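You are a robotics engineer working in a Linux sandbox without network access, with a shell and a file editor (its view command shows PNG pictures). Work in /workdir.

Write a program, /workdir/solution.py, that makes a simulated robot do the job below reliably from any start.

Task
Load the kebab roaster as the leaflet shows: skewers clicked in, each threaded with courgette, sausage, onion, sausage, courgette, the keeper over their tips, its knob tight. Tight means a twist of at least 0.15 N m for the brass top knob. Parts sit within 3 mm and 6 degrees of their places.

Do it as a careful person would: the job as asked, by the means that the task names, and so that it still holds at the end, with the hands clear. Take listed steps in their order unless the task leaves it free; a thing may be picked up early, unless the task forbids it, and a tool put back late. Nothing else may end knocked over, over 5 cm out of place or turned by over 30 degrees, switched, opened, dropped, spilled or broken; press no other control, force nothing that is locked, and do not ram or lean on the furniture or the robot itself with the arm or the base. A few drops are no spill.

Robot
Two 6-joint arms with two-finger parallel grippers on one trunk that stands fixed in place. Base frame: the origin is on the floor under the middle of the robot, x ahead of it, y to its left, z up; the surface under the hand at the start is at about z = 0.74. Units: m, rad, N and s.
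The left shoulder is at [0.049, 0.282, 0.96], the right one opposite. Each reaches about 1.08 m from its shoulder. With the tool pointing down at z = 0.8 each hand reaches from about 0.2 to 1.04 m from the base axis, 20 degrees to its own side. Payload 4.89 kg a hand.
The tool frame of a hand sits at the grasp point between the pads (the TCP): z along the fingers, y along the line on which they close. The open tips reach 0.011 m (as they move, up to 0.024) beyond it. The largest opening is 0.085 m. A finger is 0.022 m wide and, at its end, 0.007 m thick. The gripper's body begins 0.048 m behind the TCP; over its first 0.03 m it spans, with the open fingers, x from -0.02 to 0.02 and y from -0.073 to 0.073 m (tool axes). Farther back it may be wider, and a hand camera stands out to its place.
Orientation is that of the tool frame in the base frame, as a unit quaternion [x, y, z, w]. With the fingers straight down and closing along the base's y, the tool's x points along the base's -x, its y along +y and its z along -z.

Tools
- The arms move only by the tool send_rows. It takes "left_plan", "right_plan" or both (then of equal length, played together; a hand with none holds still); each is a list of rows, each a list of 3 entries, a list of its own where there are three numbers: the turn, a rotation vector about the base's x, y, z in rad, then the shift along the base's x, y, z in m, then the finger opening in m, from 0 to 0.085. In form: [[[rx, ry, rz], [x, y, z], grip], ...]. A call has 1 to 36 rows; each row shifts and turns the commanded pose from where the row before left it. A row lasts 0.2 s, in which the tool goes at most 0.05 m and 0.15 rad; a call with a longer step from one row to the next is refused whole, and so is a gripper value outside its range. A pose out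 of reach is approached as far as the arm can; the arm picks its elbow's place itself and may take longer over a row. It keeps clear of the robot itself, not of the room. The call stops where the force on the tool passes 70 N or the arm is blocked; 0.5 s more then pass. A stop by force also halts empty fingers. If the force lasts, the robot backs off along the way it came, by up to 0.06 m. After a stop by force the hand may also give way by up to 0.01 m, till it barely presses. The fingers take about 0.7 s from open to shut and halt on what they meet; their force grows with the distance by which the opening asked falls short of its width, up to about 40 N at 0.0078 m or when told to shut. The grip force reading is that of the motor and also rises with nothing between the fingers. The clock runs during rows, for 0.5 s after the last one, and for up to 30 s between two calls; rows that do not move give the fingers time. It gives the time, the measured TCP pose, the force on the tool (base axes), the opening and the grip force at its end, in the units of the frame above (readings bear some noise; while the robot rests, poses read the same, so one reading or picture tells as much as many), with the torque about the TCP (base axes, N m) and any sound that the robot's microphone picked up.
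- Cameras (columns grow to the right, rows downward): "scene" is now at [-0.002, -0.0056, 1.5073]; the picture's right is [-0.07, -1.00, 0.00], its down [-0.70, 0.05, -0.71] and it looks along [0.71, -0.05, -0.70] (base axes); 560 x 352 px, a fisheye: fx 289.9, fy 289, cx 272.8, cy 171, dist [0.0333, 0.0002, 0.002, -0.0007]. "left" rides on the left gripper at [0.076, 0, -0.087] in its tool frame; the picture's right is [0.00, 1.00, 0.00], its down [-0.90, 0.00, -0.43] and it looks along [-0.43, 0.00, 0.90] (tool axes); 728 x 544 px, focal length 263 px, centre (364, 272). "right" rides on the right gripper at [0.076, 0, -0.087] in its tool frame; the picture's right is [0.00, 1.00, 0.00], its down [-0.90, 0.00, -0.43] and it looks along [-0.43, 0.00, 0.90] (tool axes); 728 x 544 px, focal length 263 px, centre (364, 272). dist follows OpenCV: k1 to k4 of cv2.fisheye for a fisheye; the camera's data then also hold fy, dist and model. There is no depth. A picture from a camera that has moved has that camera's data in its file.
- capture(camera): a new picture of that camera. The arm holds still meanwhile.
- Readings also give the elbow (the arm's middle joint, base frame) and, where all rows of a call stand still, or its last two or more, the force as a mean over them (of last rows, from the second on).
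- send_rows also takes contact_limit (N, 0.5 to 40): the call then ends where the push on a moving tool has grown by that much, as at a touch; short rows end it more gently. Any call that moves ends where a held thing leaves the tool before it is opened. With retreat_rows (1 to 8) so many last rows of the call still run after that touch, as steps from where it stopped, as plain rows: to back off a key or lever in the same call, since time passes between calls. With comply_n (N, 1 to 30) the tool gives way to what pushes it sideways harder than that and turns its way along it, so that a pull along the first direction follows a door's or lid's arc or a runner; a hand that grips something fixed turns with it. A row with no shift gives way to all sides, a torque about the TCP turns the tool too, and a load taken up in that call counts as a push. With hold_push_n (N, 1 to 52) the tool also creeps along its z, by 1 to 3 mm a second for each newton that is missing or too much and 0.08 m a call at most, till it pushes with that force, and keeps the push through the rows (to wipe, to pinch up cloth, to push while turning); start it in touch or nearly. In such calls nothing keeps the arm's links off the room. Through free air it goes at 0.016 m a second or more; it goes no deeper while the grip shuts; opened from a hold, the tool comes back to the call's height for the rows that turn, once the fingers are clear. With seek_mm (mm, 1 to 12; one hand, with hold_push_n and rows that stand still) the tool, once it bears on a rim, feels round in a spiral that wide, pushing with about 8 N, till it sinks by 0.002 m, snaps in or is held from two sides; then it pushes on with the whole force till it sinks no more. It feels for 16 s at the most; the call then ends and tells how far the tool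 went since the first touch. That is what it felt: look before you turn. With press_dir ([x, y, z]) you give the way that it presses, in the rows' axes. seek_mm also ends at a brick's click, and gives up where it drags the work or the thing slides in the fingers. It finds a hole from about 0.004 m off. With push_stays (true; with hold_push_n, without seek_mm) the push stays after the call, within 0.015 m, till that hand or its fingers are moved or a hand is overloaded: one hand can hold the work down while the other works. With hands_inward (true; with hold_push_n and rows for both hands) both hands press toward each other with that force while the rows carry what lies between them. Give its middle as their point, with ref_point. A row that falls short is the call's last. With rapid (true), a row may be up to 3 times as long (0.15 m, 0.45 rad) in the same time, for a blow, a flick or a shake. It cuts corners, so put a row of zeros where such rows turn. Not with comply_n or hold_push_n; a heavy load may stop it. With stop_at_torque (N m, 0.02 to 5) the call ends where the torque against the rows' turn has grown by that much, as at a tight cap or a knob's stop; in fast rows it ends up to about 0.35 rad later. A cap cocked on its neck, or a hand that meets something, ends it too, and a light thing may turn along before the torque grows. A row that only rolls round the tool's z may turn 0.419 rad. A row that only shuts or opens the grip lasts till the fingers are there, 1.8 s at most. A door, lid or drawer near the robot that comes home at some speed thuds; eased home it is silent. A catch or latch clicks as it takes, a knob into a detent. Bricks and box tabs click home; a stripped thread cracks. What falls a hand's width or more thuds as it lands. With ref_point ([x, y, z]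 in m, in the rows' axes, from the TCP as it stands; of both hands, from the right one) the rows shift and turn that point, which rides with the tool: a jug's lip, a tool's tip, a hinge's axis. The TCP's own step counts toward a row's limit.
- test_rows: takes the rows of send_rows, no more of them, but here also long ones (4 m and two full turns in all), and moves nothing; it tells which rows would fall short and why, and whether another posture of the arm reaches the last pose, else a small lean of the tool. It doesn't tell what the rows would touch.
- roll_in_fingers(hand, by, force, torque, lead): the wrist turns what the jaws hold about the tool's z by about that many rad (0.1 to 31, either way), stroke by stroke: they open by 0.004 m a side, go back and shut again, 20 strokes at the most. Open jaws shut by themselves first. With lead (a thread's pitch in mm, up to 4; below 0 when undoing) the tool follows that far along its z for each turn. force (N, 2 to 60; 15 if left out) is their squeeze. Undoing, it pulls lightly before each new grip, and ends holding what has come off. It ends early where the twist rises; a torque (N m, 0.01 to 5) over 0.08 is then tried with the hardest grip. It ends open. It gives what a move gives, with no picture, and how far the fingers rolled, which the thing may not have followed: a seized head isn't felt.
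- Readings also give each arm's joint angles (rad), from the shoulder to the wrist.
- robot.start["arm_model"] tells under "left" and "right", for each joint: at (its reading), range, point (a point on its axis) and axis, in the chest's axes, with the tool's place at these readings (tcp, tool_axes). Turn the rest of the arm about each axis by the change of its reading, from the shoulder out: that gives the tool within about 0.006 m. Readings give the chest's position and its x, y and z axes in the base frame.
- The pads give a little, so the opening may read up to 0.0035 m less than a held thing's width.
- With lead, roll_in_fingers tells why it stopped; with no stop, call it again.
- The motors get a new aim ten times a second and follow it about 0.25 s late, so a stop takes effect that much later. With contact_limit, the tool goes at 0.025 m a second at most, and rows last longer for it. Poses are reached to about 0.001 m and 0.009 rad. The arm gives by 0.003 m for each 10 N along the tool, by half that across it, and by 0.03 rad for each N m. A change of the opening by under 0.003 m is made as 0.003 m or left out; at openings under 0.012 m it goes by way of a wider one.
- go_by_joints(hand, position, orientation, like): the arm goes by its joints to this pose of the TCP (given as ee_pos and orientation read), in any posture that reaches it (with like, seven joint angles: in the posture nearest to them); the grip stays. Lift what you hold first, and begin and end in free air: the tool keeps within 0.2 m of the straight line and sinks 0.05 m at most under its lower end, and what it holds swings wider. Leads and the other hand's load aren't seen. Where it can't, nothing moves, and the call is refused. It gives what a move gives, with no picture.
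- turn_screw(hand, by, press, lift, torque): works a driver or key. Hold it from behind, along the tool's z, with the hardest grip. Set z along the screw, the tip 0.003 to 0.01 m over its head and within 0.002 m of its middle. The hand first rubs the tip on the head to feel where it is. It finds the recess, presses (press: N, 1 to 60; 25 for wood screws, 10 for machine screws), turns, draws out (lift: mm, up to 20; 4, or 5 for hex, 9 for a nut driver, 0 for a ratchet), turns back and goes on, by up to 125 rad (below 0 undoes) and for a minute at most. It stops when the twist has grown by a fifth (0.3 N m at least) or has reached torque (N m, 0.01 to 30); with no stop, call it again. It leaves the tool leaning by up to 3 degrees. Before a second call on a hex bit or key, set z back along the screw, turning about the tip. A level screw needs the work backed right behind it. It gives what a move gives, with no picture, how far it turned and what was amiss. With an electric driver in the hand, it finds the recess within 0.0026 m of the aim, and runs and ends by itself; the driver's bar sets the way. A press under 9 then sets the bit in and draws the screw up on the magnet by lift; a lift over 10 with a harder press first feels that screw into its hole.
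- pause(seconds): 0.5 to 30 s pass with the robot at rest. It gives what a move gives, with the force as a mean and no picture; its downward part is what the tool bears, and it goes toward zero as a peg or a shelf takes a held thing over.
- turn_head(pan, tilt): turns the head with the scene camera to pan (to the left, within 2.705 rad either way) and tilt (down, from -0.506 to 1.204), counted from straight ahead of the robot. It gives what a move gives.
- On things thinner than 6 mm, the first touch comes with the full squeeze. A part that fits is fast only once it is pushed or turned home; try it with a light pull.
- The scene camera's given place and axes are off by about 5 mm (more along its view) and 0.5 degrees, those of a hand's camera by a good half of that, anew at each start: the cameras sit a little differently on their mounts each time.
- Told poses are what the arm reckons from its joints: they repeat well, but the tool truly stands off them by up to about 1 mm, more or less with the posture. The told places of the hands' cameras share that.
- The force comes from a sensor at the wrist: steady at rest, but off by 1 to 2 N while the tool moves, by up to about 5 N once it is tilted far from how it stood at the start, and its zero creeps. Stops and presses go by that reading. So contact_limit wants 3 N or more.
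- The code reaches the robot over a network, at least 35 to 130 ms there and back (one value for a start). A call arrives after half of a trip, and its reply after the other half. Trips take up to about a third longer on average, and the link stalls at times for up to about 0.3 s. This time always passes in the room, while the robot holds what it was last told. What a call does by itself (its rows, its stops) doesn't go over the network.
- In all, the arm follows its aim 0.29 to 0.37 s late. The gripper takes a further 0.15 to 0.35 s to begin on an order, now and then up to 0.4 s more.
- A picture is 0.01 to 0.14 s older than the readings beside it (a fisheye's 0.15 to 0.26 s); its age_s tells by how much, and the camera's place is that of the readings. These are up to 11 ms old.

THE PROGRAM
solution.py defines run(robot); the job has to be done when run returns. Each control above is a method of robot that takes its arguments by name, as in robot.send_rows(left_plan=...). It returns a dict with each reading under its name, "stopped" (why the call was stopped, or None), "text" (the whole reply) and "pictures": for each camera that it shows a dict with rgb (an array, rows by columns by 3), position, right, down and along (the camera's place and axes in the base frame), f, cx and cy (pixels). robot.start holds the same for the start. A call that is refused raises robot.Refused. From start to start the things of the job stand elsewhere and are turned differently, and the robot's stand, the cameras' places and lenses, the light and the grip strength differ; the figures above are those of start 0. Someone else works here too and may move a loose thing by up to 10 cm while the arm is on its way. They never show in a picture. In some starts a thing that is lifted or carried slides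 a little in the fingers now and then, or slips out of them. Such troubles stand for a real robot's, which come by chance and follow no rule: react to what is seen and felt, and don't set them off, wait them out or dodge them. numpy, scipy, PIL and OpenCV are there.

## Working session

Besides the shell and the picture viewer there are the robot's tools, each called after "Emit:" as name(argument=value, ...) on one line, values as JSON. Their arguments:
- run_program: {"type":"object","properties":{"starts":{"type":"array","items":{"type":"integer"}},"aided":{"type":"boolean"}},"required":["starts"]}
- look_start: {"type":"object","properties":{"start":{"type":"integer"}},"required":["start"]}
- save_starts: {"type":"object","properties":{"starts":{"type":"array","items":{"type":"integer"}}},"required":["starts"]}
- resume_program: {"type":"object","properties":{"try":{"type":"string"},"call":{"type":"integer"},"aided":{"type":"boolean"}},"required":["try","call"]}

Start 0 reads:
time_s: 0.0
left_ee_pos: [0.5574, 0.2454, 1.0467]
left_orientation: [0.0, 1.0, -0.001, 0.0]
left_wrist_force: [0.0, 0.0, 0.0]
left_torque: [0.0, 0.0, 0.0]
left_opening: 0.0852
left_grip_force: 0.1
left_joint angles: [0.08, 0.07, 0.0, 1.747, 1.817, 1.569, 0.08]
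left_elbow: [0.0892, 0.4111, 1.3842]
right_ee_pos: [0.5385, -0.1551, 1.0269]
right_orientation: [0.0, 1.0, 0.0, 0.0]
right_wrist_force: [0.0, 0.0, 0.0]
right_torque: [0.0, 0.0, 0.0]
right_opening: 0.0852
right_grip_force: 0.0
right_joint angles: [0.258, 0.129, 0.0, 1.733, 1.862, 1.571, 0.258]
right_elbow: [0.1111, -0.3991, 1.381]
chest position: [0.0, 0.0001, 0.9601]
chest axes: [[1.0, 0.0, 0.0], [0.0, 1.0, 0.0], [0.0, 0.0, 1.0]]
head pan, tilt: [-0.066, 0.777]
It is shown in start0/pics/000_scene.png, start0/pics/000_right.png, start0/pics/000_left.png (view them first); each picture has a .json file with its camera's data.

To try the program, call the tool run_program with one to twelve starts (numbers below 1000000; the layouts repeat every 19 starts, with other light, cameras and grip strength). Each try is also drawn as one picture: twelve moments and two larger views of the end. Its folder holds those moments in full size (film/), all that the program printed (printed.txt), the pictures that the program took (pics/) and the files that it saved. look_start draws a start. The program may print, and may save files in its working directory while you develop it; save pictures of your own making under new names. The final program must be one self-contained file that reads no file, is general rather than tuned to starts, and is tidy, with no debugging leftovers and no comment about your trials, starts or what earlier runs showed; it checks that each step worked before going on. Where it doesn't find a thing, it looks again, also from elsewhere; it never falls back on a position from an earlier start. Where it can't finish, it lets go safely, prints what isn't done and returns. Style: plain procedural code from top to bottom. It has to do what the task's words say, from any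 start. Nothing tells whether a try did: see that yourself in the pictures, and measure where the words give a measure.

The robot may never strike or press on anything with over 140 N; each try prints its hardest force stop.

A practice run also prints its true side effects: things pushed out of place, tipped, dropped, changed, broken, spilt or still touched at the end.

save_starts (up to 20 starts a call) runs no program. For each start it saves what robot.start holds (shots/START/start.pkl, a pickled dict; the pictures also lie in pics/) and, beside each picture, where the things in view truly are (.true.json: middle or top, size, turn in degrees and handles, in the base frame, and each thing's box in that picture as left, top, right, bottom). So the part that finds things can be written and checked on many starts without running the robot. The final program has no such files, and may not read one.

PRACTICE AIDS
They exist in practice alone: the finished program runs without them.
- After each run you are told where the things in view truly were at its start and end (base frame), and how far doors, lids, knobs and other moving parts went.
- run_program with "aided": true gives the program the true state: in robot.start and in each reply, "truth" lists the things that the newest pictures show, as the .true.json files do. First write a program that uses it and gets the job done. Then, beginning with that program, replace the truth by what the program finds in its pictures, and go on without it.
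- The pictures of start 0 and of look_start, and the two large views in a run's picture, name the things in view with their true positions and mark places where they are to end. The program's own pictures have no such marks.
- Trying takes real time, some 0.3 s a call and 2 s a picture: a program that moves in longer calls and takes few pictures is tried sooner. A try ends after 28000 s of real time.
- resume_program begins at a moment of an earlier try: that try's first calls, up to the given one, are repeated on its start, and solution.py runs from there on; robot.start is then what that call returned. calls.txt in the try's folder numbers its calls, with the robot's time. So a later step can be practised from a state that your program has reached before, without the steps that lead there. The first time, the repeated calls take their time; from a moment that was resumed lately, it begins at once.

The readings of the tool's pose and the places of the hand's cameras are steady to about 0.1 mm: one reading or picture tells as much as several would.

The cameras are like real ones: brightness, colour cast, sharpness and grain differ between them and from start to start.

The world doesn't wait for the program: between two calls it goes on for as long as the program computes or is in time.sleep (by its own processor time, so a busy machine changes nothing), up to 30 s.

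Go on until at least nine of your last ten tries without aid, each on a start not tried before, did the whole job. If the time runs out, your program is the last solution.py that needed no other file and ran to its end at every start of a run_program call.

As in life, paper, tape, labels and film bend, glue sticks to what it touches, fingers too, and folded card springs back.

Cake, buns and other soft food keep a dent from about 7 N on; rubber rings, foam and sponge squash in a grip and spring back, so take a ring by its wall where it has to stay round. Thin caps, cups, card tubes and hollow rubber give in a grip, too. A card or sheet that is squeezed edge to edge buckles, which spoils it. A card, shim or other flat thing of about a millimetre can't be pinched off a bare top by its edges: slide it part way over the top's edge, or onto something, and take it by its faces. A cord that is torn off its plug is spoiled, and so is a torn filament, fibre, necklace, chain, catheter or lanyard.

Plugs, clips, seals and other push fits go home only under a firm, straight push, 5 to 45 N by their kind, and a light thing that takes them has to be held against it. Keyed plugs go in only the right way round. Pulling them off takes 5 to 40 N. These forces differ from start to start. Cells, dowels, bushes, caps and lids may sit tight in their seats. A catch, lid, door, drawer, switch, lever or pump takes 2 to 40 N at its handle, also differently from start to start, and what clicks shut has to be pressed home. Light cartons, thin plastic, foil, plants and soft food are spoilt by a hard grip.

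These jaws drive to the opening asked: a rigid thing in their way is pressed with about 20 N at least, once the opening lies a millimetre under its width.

```bash
cd /workdir; ls -laR . | head -60; nproc; free -g; python3 -c "import numpy, scipy, cv2; print(numpy.__version__, scipy.__version__, cv2.__version__)"; pip list 2>/dev/null
```

```text
.:
total 16
drwxr-xr-x  4 agent agent 4096 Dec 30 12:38 .
drwxr-xr-x 22 root  root  4096 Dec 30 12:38 ..
drwxr-xr-x  2 agent agent 4096 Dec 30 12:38 pics
drwxr-xr-x  3 agent agent 4096 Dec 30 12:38 start0

./pics:
total 8
drwxr-xr-x 2 agent agent 4096 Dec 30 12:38 .
drwxr-xr-x 4 agent agent 4096 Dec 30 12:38 ..

./start0:
total 12
drwxr-xr-x 3 agent agent 4096 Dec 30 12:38 .
drwxr-xr-x 4 agent agent 4096 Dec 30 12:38 ..
drwxr-xr-x 2 agent agent 4096 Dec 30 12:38 pics

./start0/pics:
total 1428
drwxr-xr-x 2 agent agent   4096 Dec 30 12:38 .
drwxr-xr-x 3 agent agent   4096 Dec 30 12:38 ..
-rw-r--r-- 1 agent agent    196 Jan  1  1970 000_left.json
-rw-r--r-- 1 agent agent 505536 Jan  1  1970 000_left.png
-rw-r--r-- 1 agent agent    195 Jan  1  1970 000_right.json
-rw-r--r-- 1 agent agent 602848 Jan  1  1970 000_right.png
-rw-r--r-- 1 agent agent    273 Jan  1  1970 000_scene.json
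-rw-r--r-- 1 agent agent 327090 Jan  1  1970 000_scene.png
2
               total        used        free      shared  buff/cache   available
Mem:               3           0           3           0           0           3
Swap:              0           0           0
2.3.5 1.16.1 4.12.0
```

View /workdir/start0/pics/000_scene.png

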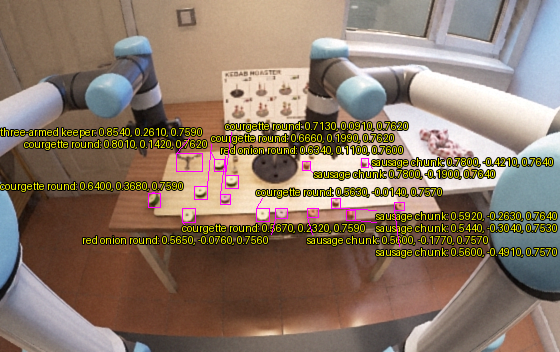

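View /workdir/start0/pics/000_right.png

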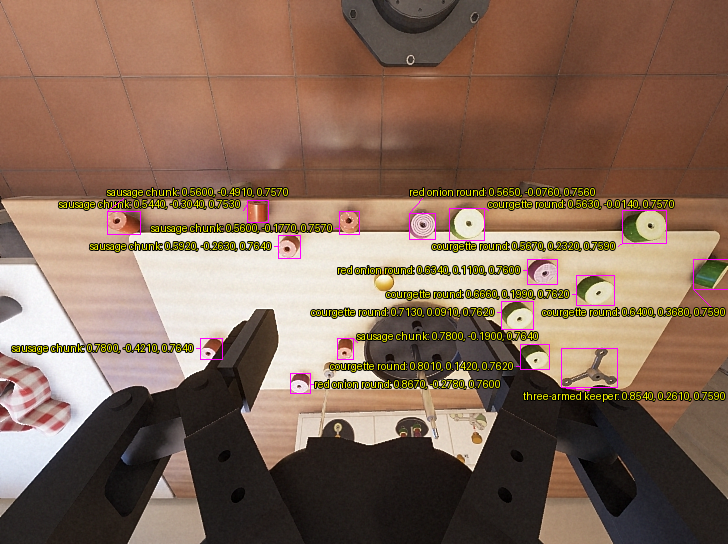

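View /workdir/start0/pics/000_left.png

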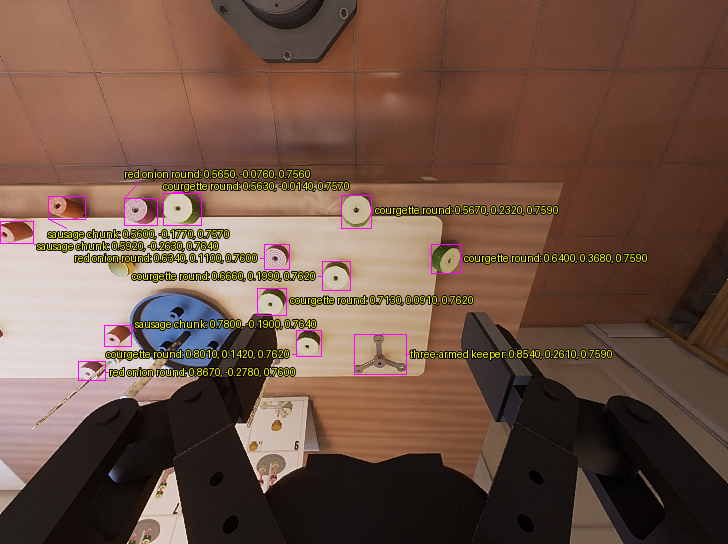

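Emit:
save_starts(starts=[0,1,2,3,4,5,6,7,8,9,10,11,12,13,14,15,16,17,18])

```text
shots/0: start.pkl, pics/000_scene.true.json, pics/000_right.true.json, pics/000_left.true.json
shots/1: start.pkl, pics/000_scene.true.json, pics/000_right.true.json, pics/000_left.true.json
shots/2: start.pkl, pics/000_scene.true.json, pics/000_right.true.json, pics/000_left.true.json
shots/3: start.pkl, pics/000_scene.true.json, pics/000_right.true.json, pics/000_left.true.json
shots/4: start.pkl, pics/000_scene.true.json, pics/000_right.true.json, pics/000_left.true.json
shots/5: start.pkl, pics/000_scene.true.json, pics/000_right.true.json, pics/000_left.true.json
shots/6: start.pkl, pics/000_scene.true.json, pics/000_right.true.json, pics/000_left.true.json
shots/7: start.pkl, pics/000_scene.true.json, pics/000_right.true.json, pics/000_left.true.json
shots/8: start.pkl, pics/000_scene.true.json, pics/000_right.true.json, pics/000_left.true.json
shots/9: start.pkl, pics/000_scene.true.json, pics/000_right.true.json, pics/000_left.true.json
shots/10: start.pkl, pics/000_scene.true.json, pics/000_right.true.json, pics/000_left.true.json
shots/11: start.pkl, pics/000_scene.true.json, pics/000_right.true.json, pics/000_left.true.json
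shots/12: start.pkl, pics/000_scene.true.json, pics/000_right.true.json, pics/000_left.true.json
shots/13: start.pkl, pics/000_scene.true.json, pics/000_right.true.json, pics/000_left.true.json
shots/14: start.pkl, pics/000_scene.true.json, pics/000_right.true.json, pics/000_left.true.json
shots/15: start.pkl, pics/000_scene.true.json, pics/000_right.true.json, pics/000_left.true.json
shots/16: start.pkl, pics/000_scene.true.json, pics/000_right.true.json, pics/000_left.true.json
shots/17: start.pkl, pics/000_scene.true.json, pics/000_right.true.json, pics/000_left.true.json
shots/18: start.pkl, pics/000_scene.true.json, pics/000_right.true.json, pics/000_left.true.json
```

```bash
cd /workdir; cat start0/pics/*.json; ls -R shots | head -40
```

```text
{"position": [0.4802, 0.246, 1.1343], "right": [0.0012, 1.0, -0.0004], "down": [0.9029, -0.0009, 0.4297], "along": [0.4297, -0.0008, -0.9029], "f": 263.0, "cx": 364.0, "cy": 272.0, "age_s": 0.027}{"position": [0.4627, -0.1551, 1.1137], "right": [0.0012, 1.0, -0.0001], "down": [0.903, -0.001, 0.4297], "along": [0.4297, -0.0006, -0.903], "f": 263.0, "cx": 364.0, "cy": 272.0, "age_s": 0.021}{"position": [-0.002, -0.0056, 1.5073], "right": [-0.066, -0.9978, 0.0], "down": [-0.6992, 0.0463, -0.7134], "along": [0.7119, -0.0471, -0.7007], "f": 289.9, "cx": 272.8, "cy": 171.0, "fy": 289.0, "dist": [0.0333, 0.0002, 0.002, -0.0007], "model": "fisheye", "age_s": 0.19}shots:
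0
1
10
11
12
13
14
15
16
17
18
2
3
4
5
6
7
8
9

shots/0:
pics
start.pkl

shots/0/pics:
000_left.json
000_left.png
000_left.true.json
000_right.json
000_right.png
000_right.true.json
000_scene.json
000_scene.png
000_scene.true.json

shots/1:
pics
start.pkl
```

```bash
cd /workdir; cat shots/0/pics/000_scene.true.json; echo; cat shots/0/pics/000_right.true.json; python3 -c "
import pickle
d=pickle.load(open('shots/0/start.pkl','rb'))
for k,v in d.items():
    if k!='pictures': print(k,':',v)
for k,v in d['pictures'].items():
    print(k,{a:(b if a!='rgb' else b.shape) for a,b in v.items()})
"
```

```text
{"time_s": 0.0, "things": [{"name": "courgette round", "centre": [0.567, 0.232, 0.759], "size": [0.042, 0.042, 0.02], "yaw": -58.0, "tilt": 29, "foot_top_z": [0.736, 0.782], "box": [182, 208, 195, 222]}, {"name": "courgette round", "centre": [0.64, 0.368, 0.759], "size": [0.042, 0.042, 0.02], "yaw": 99.0, "tilt": 29, "foot_top_z": [0.739, 0.779], "box": [148, 193, 160, 207]}, {"name": "courgette round", "centre": [0.563, -0.014, 0.757], "size": [0.042, 0.042, 0.02], "yaw": 167.0, "tilt": 24, "foot_top_z": [0.738, 0.777], "box": [256, 208, 269, 221]}, {"name": "sausage chunk", "centre": [0.78, -0.421, 0.764], "size": [0.027, 0.027, 0.024], "yaw": 170.0, "tilt": 0, "foot_top_z": [0.752, 0.776], "box": [361, 158, 368, 167]}, {"name": "sausage chunk", "centre": [0.78, -0.19, 0.764], "size": [0.027, 0.027, 0.024], "yaw": 25.0, "tilt": 0, "foot_top_z": [0.752, 0.776], "box": [302, 161, 310, 170]}, {"name": "sausage chunk", "centre": [0.56, -0.177, 0.757], "size": [0.027, 0.027, 0.024], "yaw": 179.0, "tilt": 30, "foot_top_z": [0.74, 0.774], "box": [307, 208, 318, 217]}, {"name": "red onion round", "centre": [0.867, -0.278, 0.76], "size": [0.036, 0.036, 0.017], "yaw": -85.0, "tilt":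 0, "foot_top_z": [0.752, 0.769]}, {"name": "red onion round", "centre": [0.565, -0.076, 0.756], "size": [0.036, 0.036, 0.017], "yaw": 161.0, "tilt": 30, "foot_top_z": [0.738, 0.775], "box": [275, 208, 287, 218]}, {"name": "red onion round", "centre": [0.634, 0.11, 0.76], "size": [0.036, 0.036, 0.017], "yaw": 172.0, "tilt": 0, "foot_top_z": [0.752, 0.769], "box": [220, 194, 230, 204]}, {"name": "sausage chunk", "centre": [0.592, -0.263, 0.764], "size": [0.027, 0.027, 0.024], "yaw": -119.0, "tilt": 0, "foot_top_z": [0.752, 0.776], "box": [331, 198, 340, 208]}, {"name": "sausage chunk", "centre": [0.544, -0.304, 0.753], "size": [0.027, 0.027, 0.024], "yaw": 82.0, "tilt": 90, "foot_top_z": [0.737, 0.77], "box": [346, 210, 355, 220]}, {"name": "sausage chunk", "centre": [0.56, -0.491, 0.757], "size": [0.027, 0.027, 0.024], "yaw": -168.0, "tilt": 32, "foot_top_z": [0.738, 0.776], "box": [394, 202, 404, 210]}, {"name": "courgette round", "centre": [0.801, 0.142, 0.762], "size": [0.042, 0.042, 0.02], "yaw": 9.0, "tilt": 0, "foot_top_z": [0.752, 0.772], "box": [214, 159, 225, 171]}, {"name": "courgette round", "centre": [0.666, 0.199, 0.762], "size": [0.042, 0.042, 0.02], "yaw": 88.0, "tilt": 0, "foot_top_z": [0.752, 0.772], "box": [194, 186, 207, 199]}, {"name": "courgette round", "centre": [0.713, 0.091, 0.762], "size": [0.042, 0.042, 0.02], "yaw": 128.0, "tilt": 0, "foot_top_z": [0.752, 0.772], "box": [225, 175, 238, 188]}, {"name": "three-armed keeper", "centre": [0.854, 0.261, 0.759], "size": [0.101, 0.091, 0.014], "yaw": 33.0, "tilt": 0, "foot_top_z": [0.752, 0.766], "box": [176, 153, 202, 171]}]}
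{"time_s": 0.0, "things": [{"name": "courgette round", "centre": [0.567, 0.232, 0.759], "size": [0.042, 0.042, 0.02], "yaw": -58.0, "tilt": 29, "foot_top_z": [0.736, 0.782], "box": [622, 210, 666, 243]}, {"name": "courgette round", "centre": [0.64, 0.368, 0.759], "size": [0.042, 0.042, 0.02], "yaw": 99.0, "tilt": 29, "foot_top_z": [0.739, 0.779], "box": [693, 259, 728, 289]}, {"name": "courgette round", "centre": [0.563, -0.014, 0.757], "size": [0.042, 0.042, 0.02], "yaw": 167.0, "tilt": 24, "foot_top_z": [0.738, 0.777], "box": [449, 208, 484, 240]}, {"name": "sausage chunk", "centre": [0.78, -0.421, 0.764], "size": [0.027, 0.027, 0.024], "yaw": 170.0, "tilt": 0, "foot_top_z": [0.752, 0.776], "box": [200, 338, 222, 359]}, {"name": "sausage chunk", "centre": [0.78, -0.19, 0.764], "size": [0.027, 0.027, 0.024], "yaw": 25.0, "tilt": 0, "foot_top_z": [0.752, 0.776], "box": [337, 338, 353, 359]}, {"name": "sausage chunk", "centre": [0.56, -0.177, 0.757], "size": [0.027, 0.027, 0.024], "yaw": 179.0, "tilt": 30, "foot_top_z": [0.74, 0.774], "box": [339, 211, 359, 234]}, {"name": "red onion round", "centre": [0.867, -0.278, 0.76], "size": [0.036, 0.036, 0.017], "yaw": -85.0, "tilt": 0, "foot_top_z": [0.752, 0.769], "box": [290, 373, 310, 393]}, {"name": "red onion round", "centre": [0.565, -0.076, 0.756], "size": [0.036, 0.036, 0.017], "yaw": 161.0, "tilt": 30, "foot_top_z": [0.738, 0.775], "box": [409, 213, 435, 239]}, {"name": "red onion round", "centre": [0.634, 0.11, 0.76], "size": [0.036, 0.036, 0.017], "yaw": 172.0, "tilt": 0, "foot_top_z": [0.752, 0.769], "box": [527, 259, 557, 284]}, {"name": "sausage chunk", "centre": [0.592, -0.263, 0.764], "size": [0.027, 0.027, 0.024], "yaw": -119.0, "tilt": 0, "foot_top_z": [0.752, 0.776], "box": [278, 235, 300, 258]}, {"name": "sausage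 chunk", "centre": [0.544, -0.304, 0.753], "size": [0.027, 0.027, 0.024], "yaw": 82.0, "tilt": 90, "foot_top_z": [0.737, 0.77], "box": [247, 200, 268, 222]}, {"name": "sausage chunk", "centre": [0.56, -0.491, 0.757], "size": [0.027, 0.027, 0.024], "yaw": -168.0, "tilt": 32, "foot_top_z": [0.738, 0.776], "box": [107, 211, 140, 234]}, {"name": "courgette round", "centre": [0.801, 0.142, 0.762], "size": [0.042, 0.042, 0.02], "yaw": 9.0, "tilt": 0, "foot_top_z": [0.752, 0.772], "box": [520, 344, 549, 369]}, {"name": "courgette round", "centre": [0.666, 0.199, 0.762], "size": [0.042, 0.042, 0.02], "yaw": 88.0, "tilt": 0, "foot_top_z": [0.752, 0.772], "box": [576, 275, 614, 305]}, {"name": "courgette round", "centre": [0.713, 0.091, 0.762], "size": [0.042, 0.042, 0.02], "yaw": 128.0, "tilt": 0, "foot_top_z": [0.752, 0.772], "box": [501, 301, 533, 329]}, {"name": "three-armed keeper", "centre": [0.854, 0.261, 0.759], "size": [0.101, 0.091, 0.014], "yaw": 33.0, "tilt": 0, "foot_top_z": [0.752, 0.766], "box": [561, 348, 617, 387]}]}stopped : None
text : time_s: 0.0
left_ee_pos: [0.5574, 0.2454, 1.0467]
left_orientation: [0.0, 1.0, -0.001, 0.0]
left_wrist_force: [0.0, 0.0, 0.0]
left_torque: [0.0, 0.0, 0.0]
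left_opening: 0.0852
left_grip_force: 0.1
left_joint angles: [0.08, 0.07, 0.0, 1.747, 1.817, 1.569, 0.08]
left_elbow: [0.0892, 0.4111, 1.3842]
right_ee_pos: [0.5385, -0.1551, 1.0269]
right_orientation: [0.0, 1.0, 0.0, 0.0]
right_wrist_force: [0.0, 0.0, 0.0]
right_torque: [0.0, 0.0, 0.0]
right_opening: 0.0852
right_grip_force: 0.0
right_joint angles: [0.258, 0.129, 0.0, 1.733, 1.862, 1.571, 0.258]
right_elbow: [0.1111, -0.3991, 1.381]
chest position: [0.0, 0.0001, 0.9601]
chest axes: [[1.0, 0.0, 0.0], [0.0, 1.0, 0.0], [0.0, 0.0, 1.0]]
head pan, tilt: [-0.066, 0.777]
time_s : 0.0
left_ee_pos : [0.5574, 0.2454, 1.0467]
left_orientation : [0.0, 1.0, -0.001, 0.0]
left_wrist_force : [0.0, 0.0, 0.0]
left_torque : [0.0, 0.0, 0.0]
left_opening : 0.0852
left_grip_force : 0.1
left_joint angles : [0.08, 0.07, 0.0, 1.747, 1.817, 1.569, 0.08]
left_elbow : [0.0892, 0.4111, 1.3842]
right_ee_pos : [0.5385, -0.1551, 1.0269]
right_orientation : [0.0, 1.0, 0.0, 0.0]
right_wrist_force : [0.0, 0.0, 0.0]
right_torque : [0.0, 0.0, 0.0]
right_opening : 0.0852
right_grip_force : 0.0
right_joint angles : [0.258, 0.129, 0.0, 1.733, 1.862, 1.571, 0.258]
right_elbow : [0.1111, -0.3991, 1.381]
chest position : [0.0, 0.0001, 0.9601]
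chest axes : [[1.0, 0.0, 0.0], [0.0, 1.0, 0.0], [0.0, 0.0, 1.0]]
head pan, tilt : [-0.066, 0.777]
arm_model : {'left': {'at': [0.08029, 0.06929, 0.0, 1.74707, 1.81654, 1.56992, 0.08029], 'range': [[-2.96706, 2.96706], [-1.65806, 1.95477], [0.0, 0.0], [0.03491, 2.86234], [-1.15192, 4.76475], [-2.96706, 2.96706], [-3.05433, 3.05433]], 'point': [[0.06, 0.42, 0.0], [0.0489, 0.2824, 0.0], [0.0489, 0.2824, 0.0], [0.0888, 0.4107, 0.424], [0.4678, 0.3801, 0.3287], [0.4576, 0.2536, 0.3287], [0.5573, 0.2454, 0.2287]], 'axis': [[0.0, 0.0, -1.0], [0.0802, 0.9968, 0.0], [0.0, 0.0, 0.0], [0.0802, 0.9968, 0.0], [-0.0802, -0.9968, 0.0], [0.9968, -0.0802, 0.0002], [-0.0001, 0.0009, 1.0]], 'slides': [False, False, False, False, False, False, False], 'tcp': [0.5573, 0.2453, 0.0867], 'tool_axes': [[-1.0, 0.0001, -0.0001], [0.0001, 1.0, -0.0009], [0.0001, -0.0009, -1.0]]}, 'right': {'at': [0.25796, 0.12915, 0.0, 1.73311, 1.86244, 1.57149, 0.25831], 'range': [[-2.96706, 2.96706], [-1.65806, 1.95477], [0.0, 0.0], [0.03491, 2.86234], [-1.15192, 4.76475], [-2.96706, 2.96706], [-3.05433, 3.05433]], 'point': [[0.06, -0.42, 0.0], [0.0248, -0.2866, 0.0], [0.0248, -0.2866, 0.0], [0.1112, -0.3993, 0.4215], [0.4742, -0.3035, 0.3088], [0.4418, -0.1807, 0.3088], [0.5385, -0.1552, 0.2088]], 'axis': [[0.0, 0.0, 1.0], [-0.2552, 0.9669, 0.0], [0.0, 0.0, 0.0], [-0.2552, 0.9669, 0.0], [0.2552, -0.9669, 0.0], [-0.9669, -0.2552, -0.0001], [0.0003, -0.0006, -1.0]], 'slides': [False, False, False, False, False, False, False], 'tcp': [0.5385, -0.1553, 0.0667], 'tool_axes': [[-1.0, 0.0003, -0.0003], [0.0003, 1.0, -0.0006], [0.0003, -0.0006, -1.0]]}}
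scene {'position': array([-0.002 , -0.0056,  1.5073]), 'right': array([-0.066 , -0.9978,  0.    ]), 'down': array([-0.6992,  0.0463, -0.7134]), 'along': array([ 0.7119, -0.0471, -0.7007]), 'f': 289.9, 'cx': 272.8, 'cy': 171.0, 'fy': 289.0, 'dist': array([ 0.0333,  0.0002,  0.002 , -0.0007]), 'model': 'fisheye', 'age_s': 0.19, 'rgb': (352, 560, 3)}
right {'position': array([ 0.4627, -0.1551,  1.1137]), 'right': array([ 1.2e-03,  1.0e+00, -1.0e-04]), 'down': array([ 0.903 , -0.001 ,  0.4297]), 'along': array([ 4.297e-01, -6.000e-04, -9.030e-01]), 'f': 263.0, 'cx': 364.0, 'cy': 272.0, 'age_s': 0.021, 'rgb': (544, 728, 3)}
left {'position': array([0.4802, 0.246 , 1.1343]), 'right': array([ 1.2e-03,  1.0e+00, -4.0e-04]), 'down': array([ 9.029e-01, -9.000e-04,  4.297e-01]), 'along': array([ 4.297e-01, -8.000e-04, -9.029e-01]), 'f': 263.0, 'cx': 364.0, 'cy': 272.0, 'age_s': 0.027, 'rgb': (544, 728, 3)}
```

```bash
cd /workdir; mkdir -p v; python3 -c "
from PIL import Image
im=Image.open('shots/0/pics/000_scene.png'); print(im.size)
im.crop((140,50,460,240)).resize((1600,950),Image.LANCZOS).save('v/a.png')
"
```

```text
(560, 352)
```

View /workdir/v/a.png

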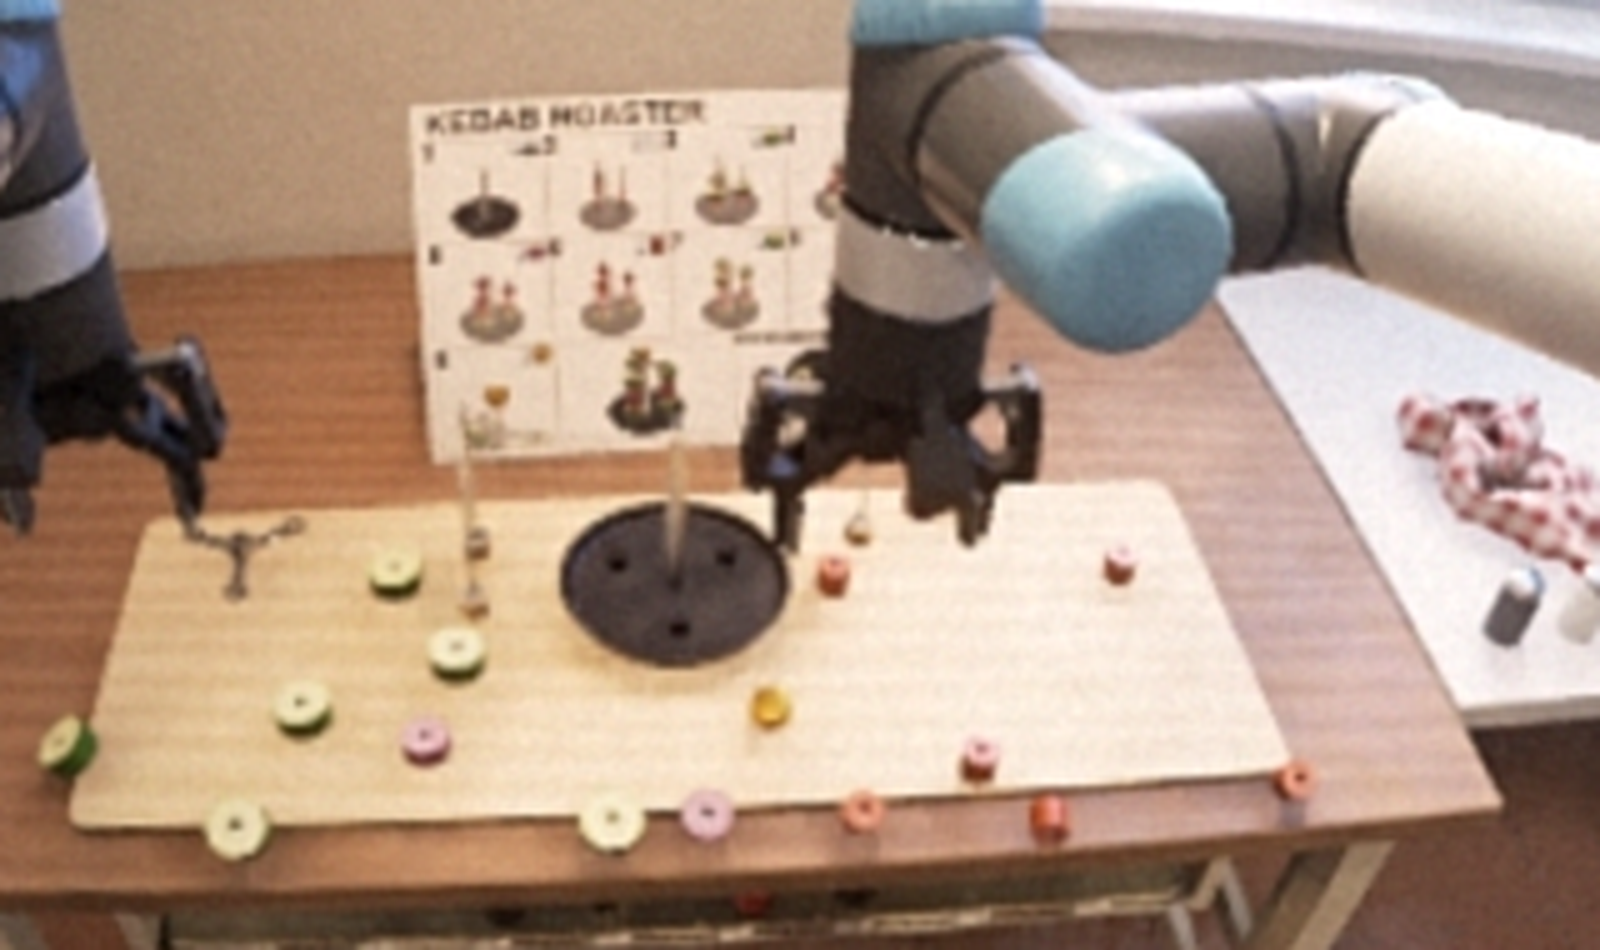

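```bash
cd /workdir; python3 -c "
from PIL import Image, ImageDraw
for part in range(3):
    W=Image.new('RGB',(1680,1500))
    for j,i in enumerate(range(part*6,min(19,part*6+6+(part==2)))):
        im=Image.open(f'shots/{i}/pics/000_scene.png').crop((100,50,480,260)).resize((840,464),Image.LANCZOS)
        ImageDraw.Draw(im).text((5,5),str(i),fill=(255,255,0))
        if j<6: W.paste(im,((j%2)*840,(j//2)*470))
    W.save(f'v/all{part}.png')
"
python3 -c "
import json,collections
for i in range(19):
    T={}
    for c in ['scene','left','right']:
        for t in json.load(open(f'/workdir/shots/{i}/pics/000_{c}.true.json'))['things']:
            T[(t['name'],tuple(t['centre']))]=t
    print(i,collections.Counter(k[0] for k in T))
    print('   tilts',[(k[0][:4],k[1],t['tilt']) for k,t in T.items() if t.get('tilt',0)>2])
    print('   sizes',set((k[0],tuple(t['size'])) for k,t in T.items()), set(t['foot_top_z'][0] for t in T.values() if t['tilt']==0))
"
```

```text
0 Counter({'courgette round': 6, 'sausage chunk': 6, 'red onion round': 3, 'three-armed keeper': 1})
   tilts [('cour', (0.567, 0.232, 0.759), 29), ('cour', (0.64, 0.368, 0.759), 29), ('cour', (0.563, -0.014, 0.757), 24), ('saus', (0.56, -0.177, 0.757), 30), ('red ', (0.565, -0.076, 0.756), 30), ('saus', (0.544, -0.304, 0.753), 90), ('saus', (0.56, -0.491, 0.757), 32)]
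   sizes {('sausage chunk', (0.027, 0.027, 0.024)), ('red onion round', (0.036, 0.036, 0.017)), ('three-armed keeper', (0.101, 0.091, 0.014)), ('courgette round', (0.042, 0.042, 0.02))} {0.752}
1 Counter({'courgette round': 6, 'sausage chunk': 6, 'red onion round': 3, 'three-armed keeper': 1})
   tilts [('cour', (0.803, 0.307, 0.759), 29), ('cour', (0.466, 0.373, 0.759), 27)]
   sizes {('sausage chunk', (0.027, 0.027, 0.024)), ('red onion round', (0.036, 0.036, 0.017)), ('three-armed keeper', (0.101, 0.091, 0.014)), ('courgette round', (0.042, 0.042, 0.02))} {0.752}
2 Counter({'courgette round': 6, 'sausage chunk': 6, 'red onion round': 3, 'three-armed keeper': 1})
   tilts [('cour', (0.712, 0.523, 0.757), 23), ('saus', (0.509, -0.257, 0.757), 31), ('saus', (0.51, -0.1, 0.757), 31), ('saus', (0.875, -0.16, 0.753), 90), ('cour', (0.571, 0.527, 0.756), 20)]
   sizes {('sausage chunk', (0.027, 0.027, 0.024)), ('red onion round', (0.036, 0.036, 0.017)), ('three-armed keeper', (0.101, 0.091, 0.014)), ('courgette round', (0.042, 0.042, 0.02))} {0.752}
3 Counter({'courgette round': 6, 'sausage chunk': 6, 'red onion round': 3, 'three-armed keeper': 1})
   tilts [('cour', (0.579, 0.319, 0.759), 28), ('saus', (0.816, -0.363, 0.753), 90), ('cour', (0.46, 0.316, 0.757), 21)]
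   sizes {('sausage chunk', (0.027, 0.027, 0.024)), ('red onion round', (0.036, 0.036, 0.017)), ('three-armed keeper', (0.101, 0.091, 0.014)), ('courgette round', (0.042, 0.042, 0.02))} {0.752}
4 Counter({'courgette round': 6, 'sausage chunk': 6, 'red onion round': 3, 'three-armed keeper': 1})
   tilts [('cour', (0.956, 0.276, 0.758), 25), ('saus', (0.732, -0.515, 0.757), 30)]
   sizes {('sausage chunk', (0.027, 0.027, 0.024)), ('red onion round', (0.036, 0.036, 0.017)), ('three-armed keeper', (0.101, 0.091, 0.014)), ('courgette round', (0.042, 0.042, 0.02))} {0.752}
5 Counter({'courgette round': 6, 'sausage chunk': 6, 'red onion round': 3, 'three-armed keeper': 1})
   tilts [('cour', (0.579, 0.473, 0.757), 24), ('saus', (0.5, -0.106, 0.754), 90)]
   sizes {('sausage chunk', (0.027, 0.027, 0.024)), ('red onion round', (0.036, 0.036, 0.017)), ('three-armed keeper', (0.101, 0.091, 0.014)), ('courgette round', (0.042, 0.042, 0.02))} {0.752}
6 Counter({'courgette round': 6, 'sausage chunk': 6, 'red onion round': 3, 'three-armed keeper': 1})
   tilts [('saus', (0.641, -0.48, 0.753), 90), ('saus', (0.443, -0.204, 0.753), 90), ('cour', (0.536, 0.425, 0.757), 21)]
   sizes {('sausage chunk', (0.027, 0.027, 0.024)), ('red onion round', (0.036, 0.036, 0.017)), ('three-armed keeper', (0.101, 0.091, 0.014)), ('courgette round', (0.042, 0.042, 0.02))} {0.752}
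7 Counter({'courgette round': 6, 'sausage chunk': 6, 'red onion round': 3, 'three-armed keeper': 1})
   tilts [('saus', (0.56, -0.077, 0.757), 31)]
   sizes {('sausage chunk', (0.027, 0.027, 0.024)), ('red onion round', (0.036, 0.036, 0.017)), ('three-armed keeper', (0.101, 0.091, 0.014)), ('courgette round', (0.042, 0.042, 0.02))} {0.752}
8 Counter({'courgette round': 6, 'sausage chunk': 6, 'red onion round': 3, 'three-armed keeper': 1})
   tilts [('saus', (0.876, 0.023, 0.754), 90), ('saus', (0.552, -0.379, 0.753), 90)]
   sizes {('sausage chunk', (0.027, 0.027, 0.024)), ('red onion round', (0.036, 0.036, 0.017)), ('three-armed keeper', (0.101, 0.091, 0.014)), ('courgette round', (0.042, 0.042, 0.02))} {0.752}
9 Counter({'courgette round': 6, 'sausage chunk': 6, 'red onion round': 3, 'three-armed keeper': 1})
   tilts [('cour', (0.513, 0.365, 0.757), 24)]
   sizes {('sausage chunk', (0.027, 0.027, 0.024)), ('red onion round', (0.036, 0.036, 0.017)), ('three-armed keeper', (0.101, 0.091, 0.014)), ('courgette round', (0.042, 0.042, 0.02))} {0.752}
10 Counter({'courgette round': 6, 'sausage chunk': 6, 'red onion round': 3, 'three-armed keeper': 1})
   tilts [('cour', (0.702, 0.425, 0.757), 22), ('cour', (0.52, 0.427, 0.756), 20), ('saus', (0.498, -0.286, 0.753), 90), ('saus', (0.557, -0.471, 0.753), 90)]
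   sizes {('sausage chunk', (0.027, 0.027, 0.024)), ('red onion round', (0.036, 0.036, 0.017)), ('three-armed keeper', (0.101, 0.091, 0.014)), ('courgette round', (0.042, 0.042, 0.02))} {0.752}
11 Counter({'courgette round': 6, 'sausage chunk': 6, 'red onion round': 3, 'three-armed keeper': 1})
   tilts [('cour', (0.759, 0.246, 0.757), 22), ('red ', (0.414, -0.351, 0.756), 27), ('cour', (0.457, 0.369, 0.759), 28)]
   sizes {('sausage chunk', (0.027, 0.027, 0.024)), ('red onion round', (0.036, 0.036, 0.017)), ('three-armed keeper', (0.101, 0.091, 0.014)), ('courgette round', (0.042, 0.042, 0.02))} {0.752}
12 Counter({'courgette round': 6, 'sausage chunk': 6, 'red onion round': 3, 'three-armed keeper': 1})
   tilts [('red ', (0.512, -0.004, 0.755), 26), ('cour', (0.858, 0.338, 0.757), 23)]
   sizes {('sausage chunk', (0.027, 0.027, 0.024)), ('red onion round', (0.036, 0.036, 0.017)), ('three-armed keeper', (0.101, 0.091, 0.014)), ('courgette round', (0.042, 0.042, 0.02))} {0.752}
13 Counter({'courgette round': 6, 'sausage chunk': 6, 'red onion round': 3, 'three-armed keeper': 1})
   tilts [('saus', (0.775, -0.573, 0.753), 90)]
   sizes {('sausage chunk', (0.027, 0.027, 0.024)), ('red onion round', (0.036, 0.036, 0.017)), ('three-armed keeper', (0.101, 0.091, 0.014)), ('courgette round', (0.042, 0.042, 0.02))} {0.752, 0.74}
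14 Counter({'courgette round': 6, 'sausage chunk': 6, 'red onion round': 3, 'three-armed keeper': 1})
   tilts [('cour', (0.565, 0.294, 0.758), 26), ('saus', (0.548, -0.197, 0.753), 90), ('cour', (0.566, 0.479, 0.759), 28)]
   sizes {('sausage chunk', (0.027, 0.027, 0.024)), ('red onion round', (0.036, 0.036, 0.017)), ('three-armed keeper', (0.101, 0.091, 0.014)), ('courgette round', (0.042, 0.042, 0.02))} {0.752}
15 Counter({'courgette round': 6, 'sausage chunk': 6, 'red onion round': 3, 'three-armed keeper': 1})
   tilts [('cour', (0.465, 0.119, 0.758), 27), ('saus', (0.459, -0.209, 0.757), 30), ('saus', (0.811, -0.318, 0.757), 30), ('saus', (0.477, -0.516, 0.757), 30)]
   sizes {('sausage chunk', (0.027, 0.027, 0.024)), ('red onion round', (0.036, 0.036, 0.017)), ('three-armed keeper', (0.101, 0.091, 0.014)), ('courgette round', (0.042, 0.042, 0.02))} {0.752}
16 Counter({'courgette round': 6, 'sausage chunk': 6, 'red onion round': 3, 'three-armed keeper': 1})
   tilts [('saus', (0.772, -0.26, 0.753), 90)]
   sizes {('sausage chunk', (0.027, 0.027, 0.024)), ('red onion round', (0.036, 0.036, 0.017)), ('three-armed keeper', (0.101, 0.091, 0.014)), ('courgette round', (0.042, 0.042, 0.02))} {0.752}
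17 Counter({'courgette round': 6, 'sausage chunk': 6, 'red onion round': 3, 'three-armed keeper': 1})
   tilts [('cour', (0.516, 0.447, 0.759), 28), ('saus', (0.601, -0.365, 0.757), 32), ('red ', (0.511, 0.212, 0.755), 24), ('saus', (0.497, -0.325, 0.754), 90), ('cour', (0.535, 0.521, 0.758), 26), ('cour', (0.647, 0.527, 0.756), 20)]
   sizes {('sausage chunk', (0.027, 0.027, 0.024)), ('red onion round', (0.036, 0.036, 0.017)), ('three-armed keeper', (0.101, 0.091, 0.014)), ('courgette round', (0.042, 0.042, 0.02))} {0.752}
18 Counter({'courgette round': 6, 'sausage chunk': 6, 'red onion round': 3, 'three-armed keeper': 1})
   tilts [('cour', (0.467, -0.013, 0.759), 30), ('cour', (0.464, 0.079, 0.758), 26), ('saus', (0.821, -0.296, 0.753), 90)]
   sizes {('sausage chunk', (0.027, 0.027, 0.024)), ('red onion round', (0.036, 0.036, 0.017)), ('three-armed keeper', (0.101, 0.091, 0.014)), ('courgette round', (0.042, 0.042, 0.02))} {0.752}
```

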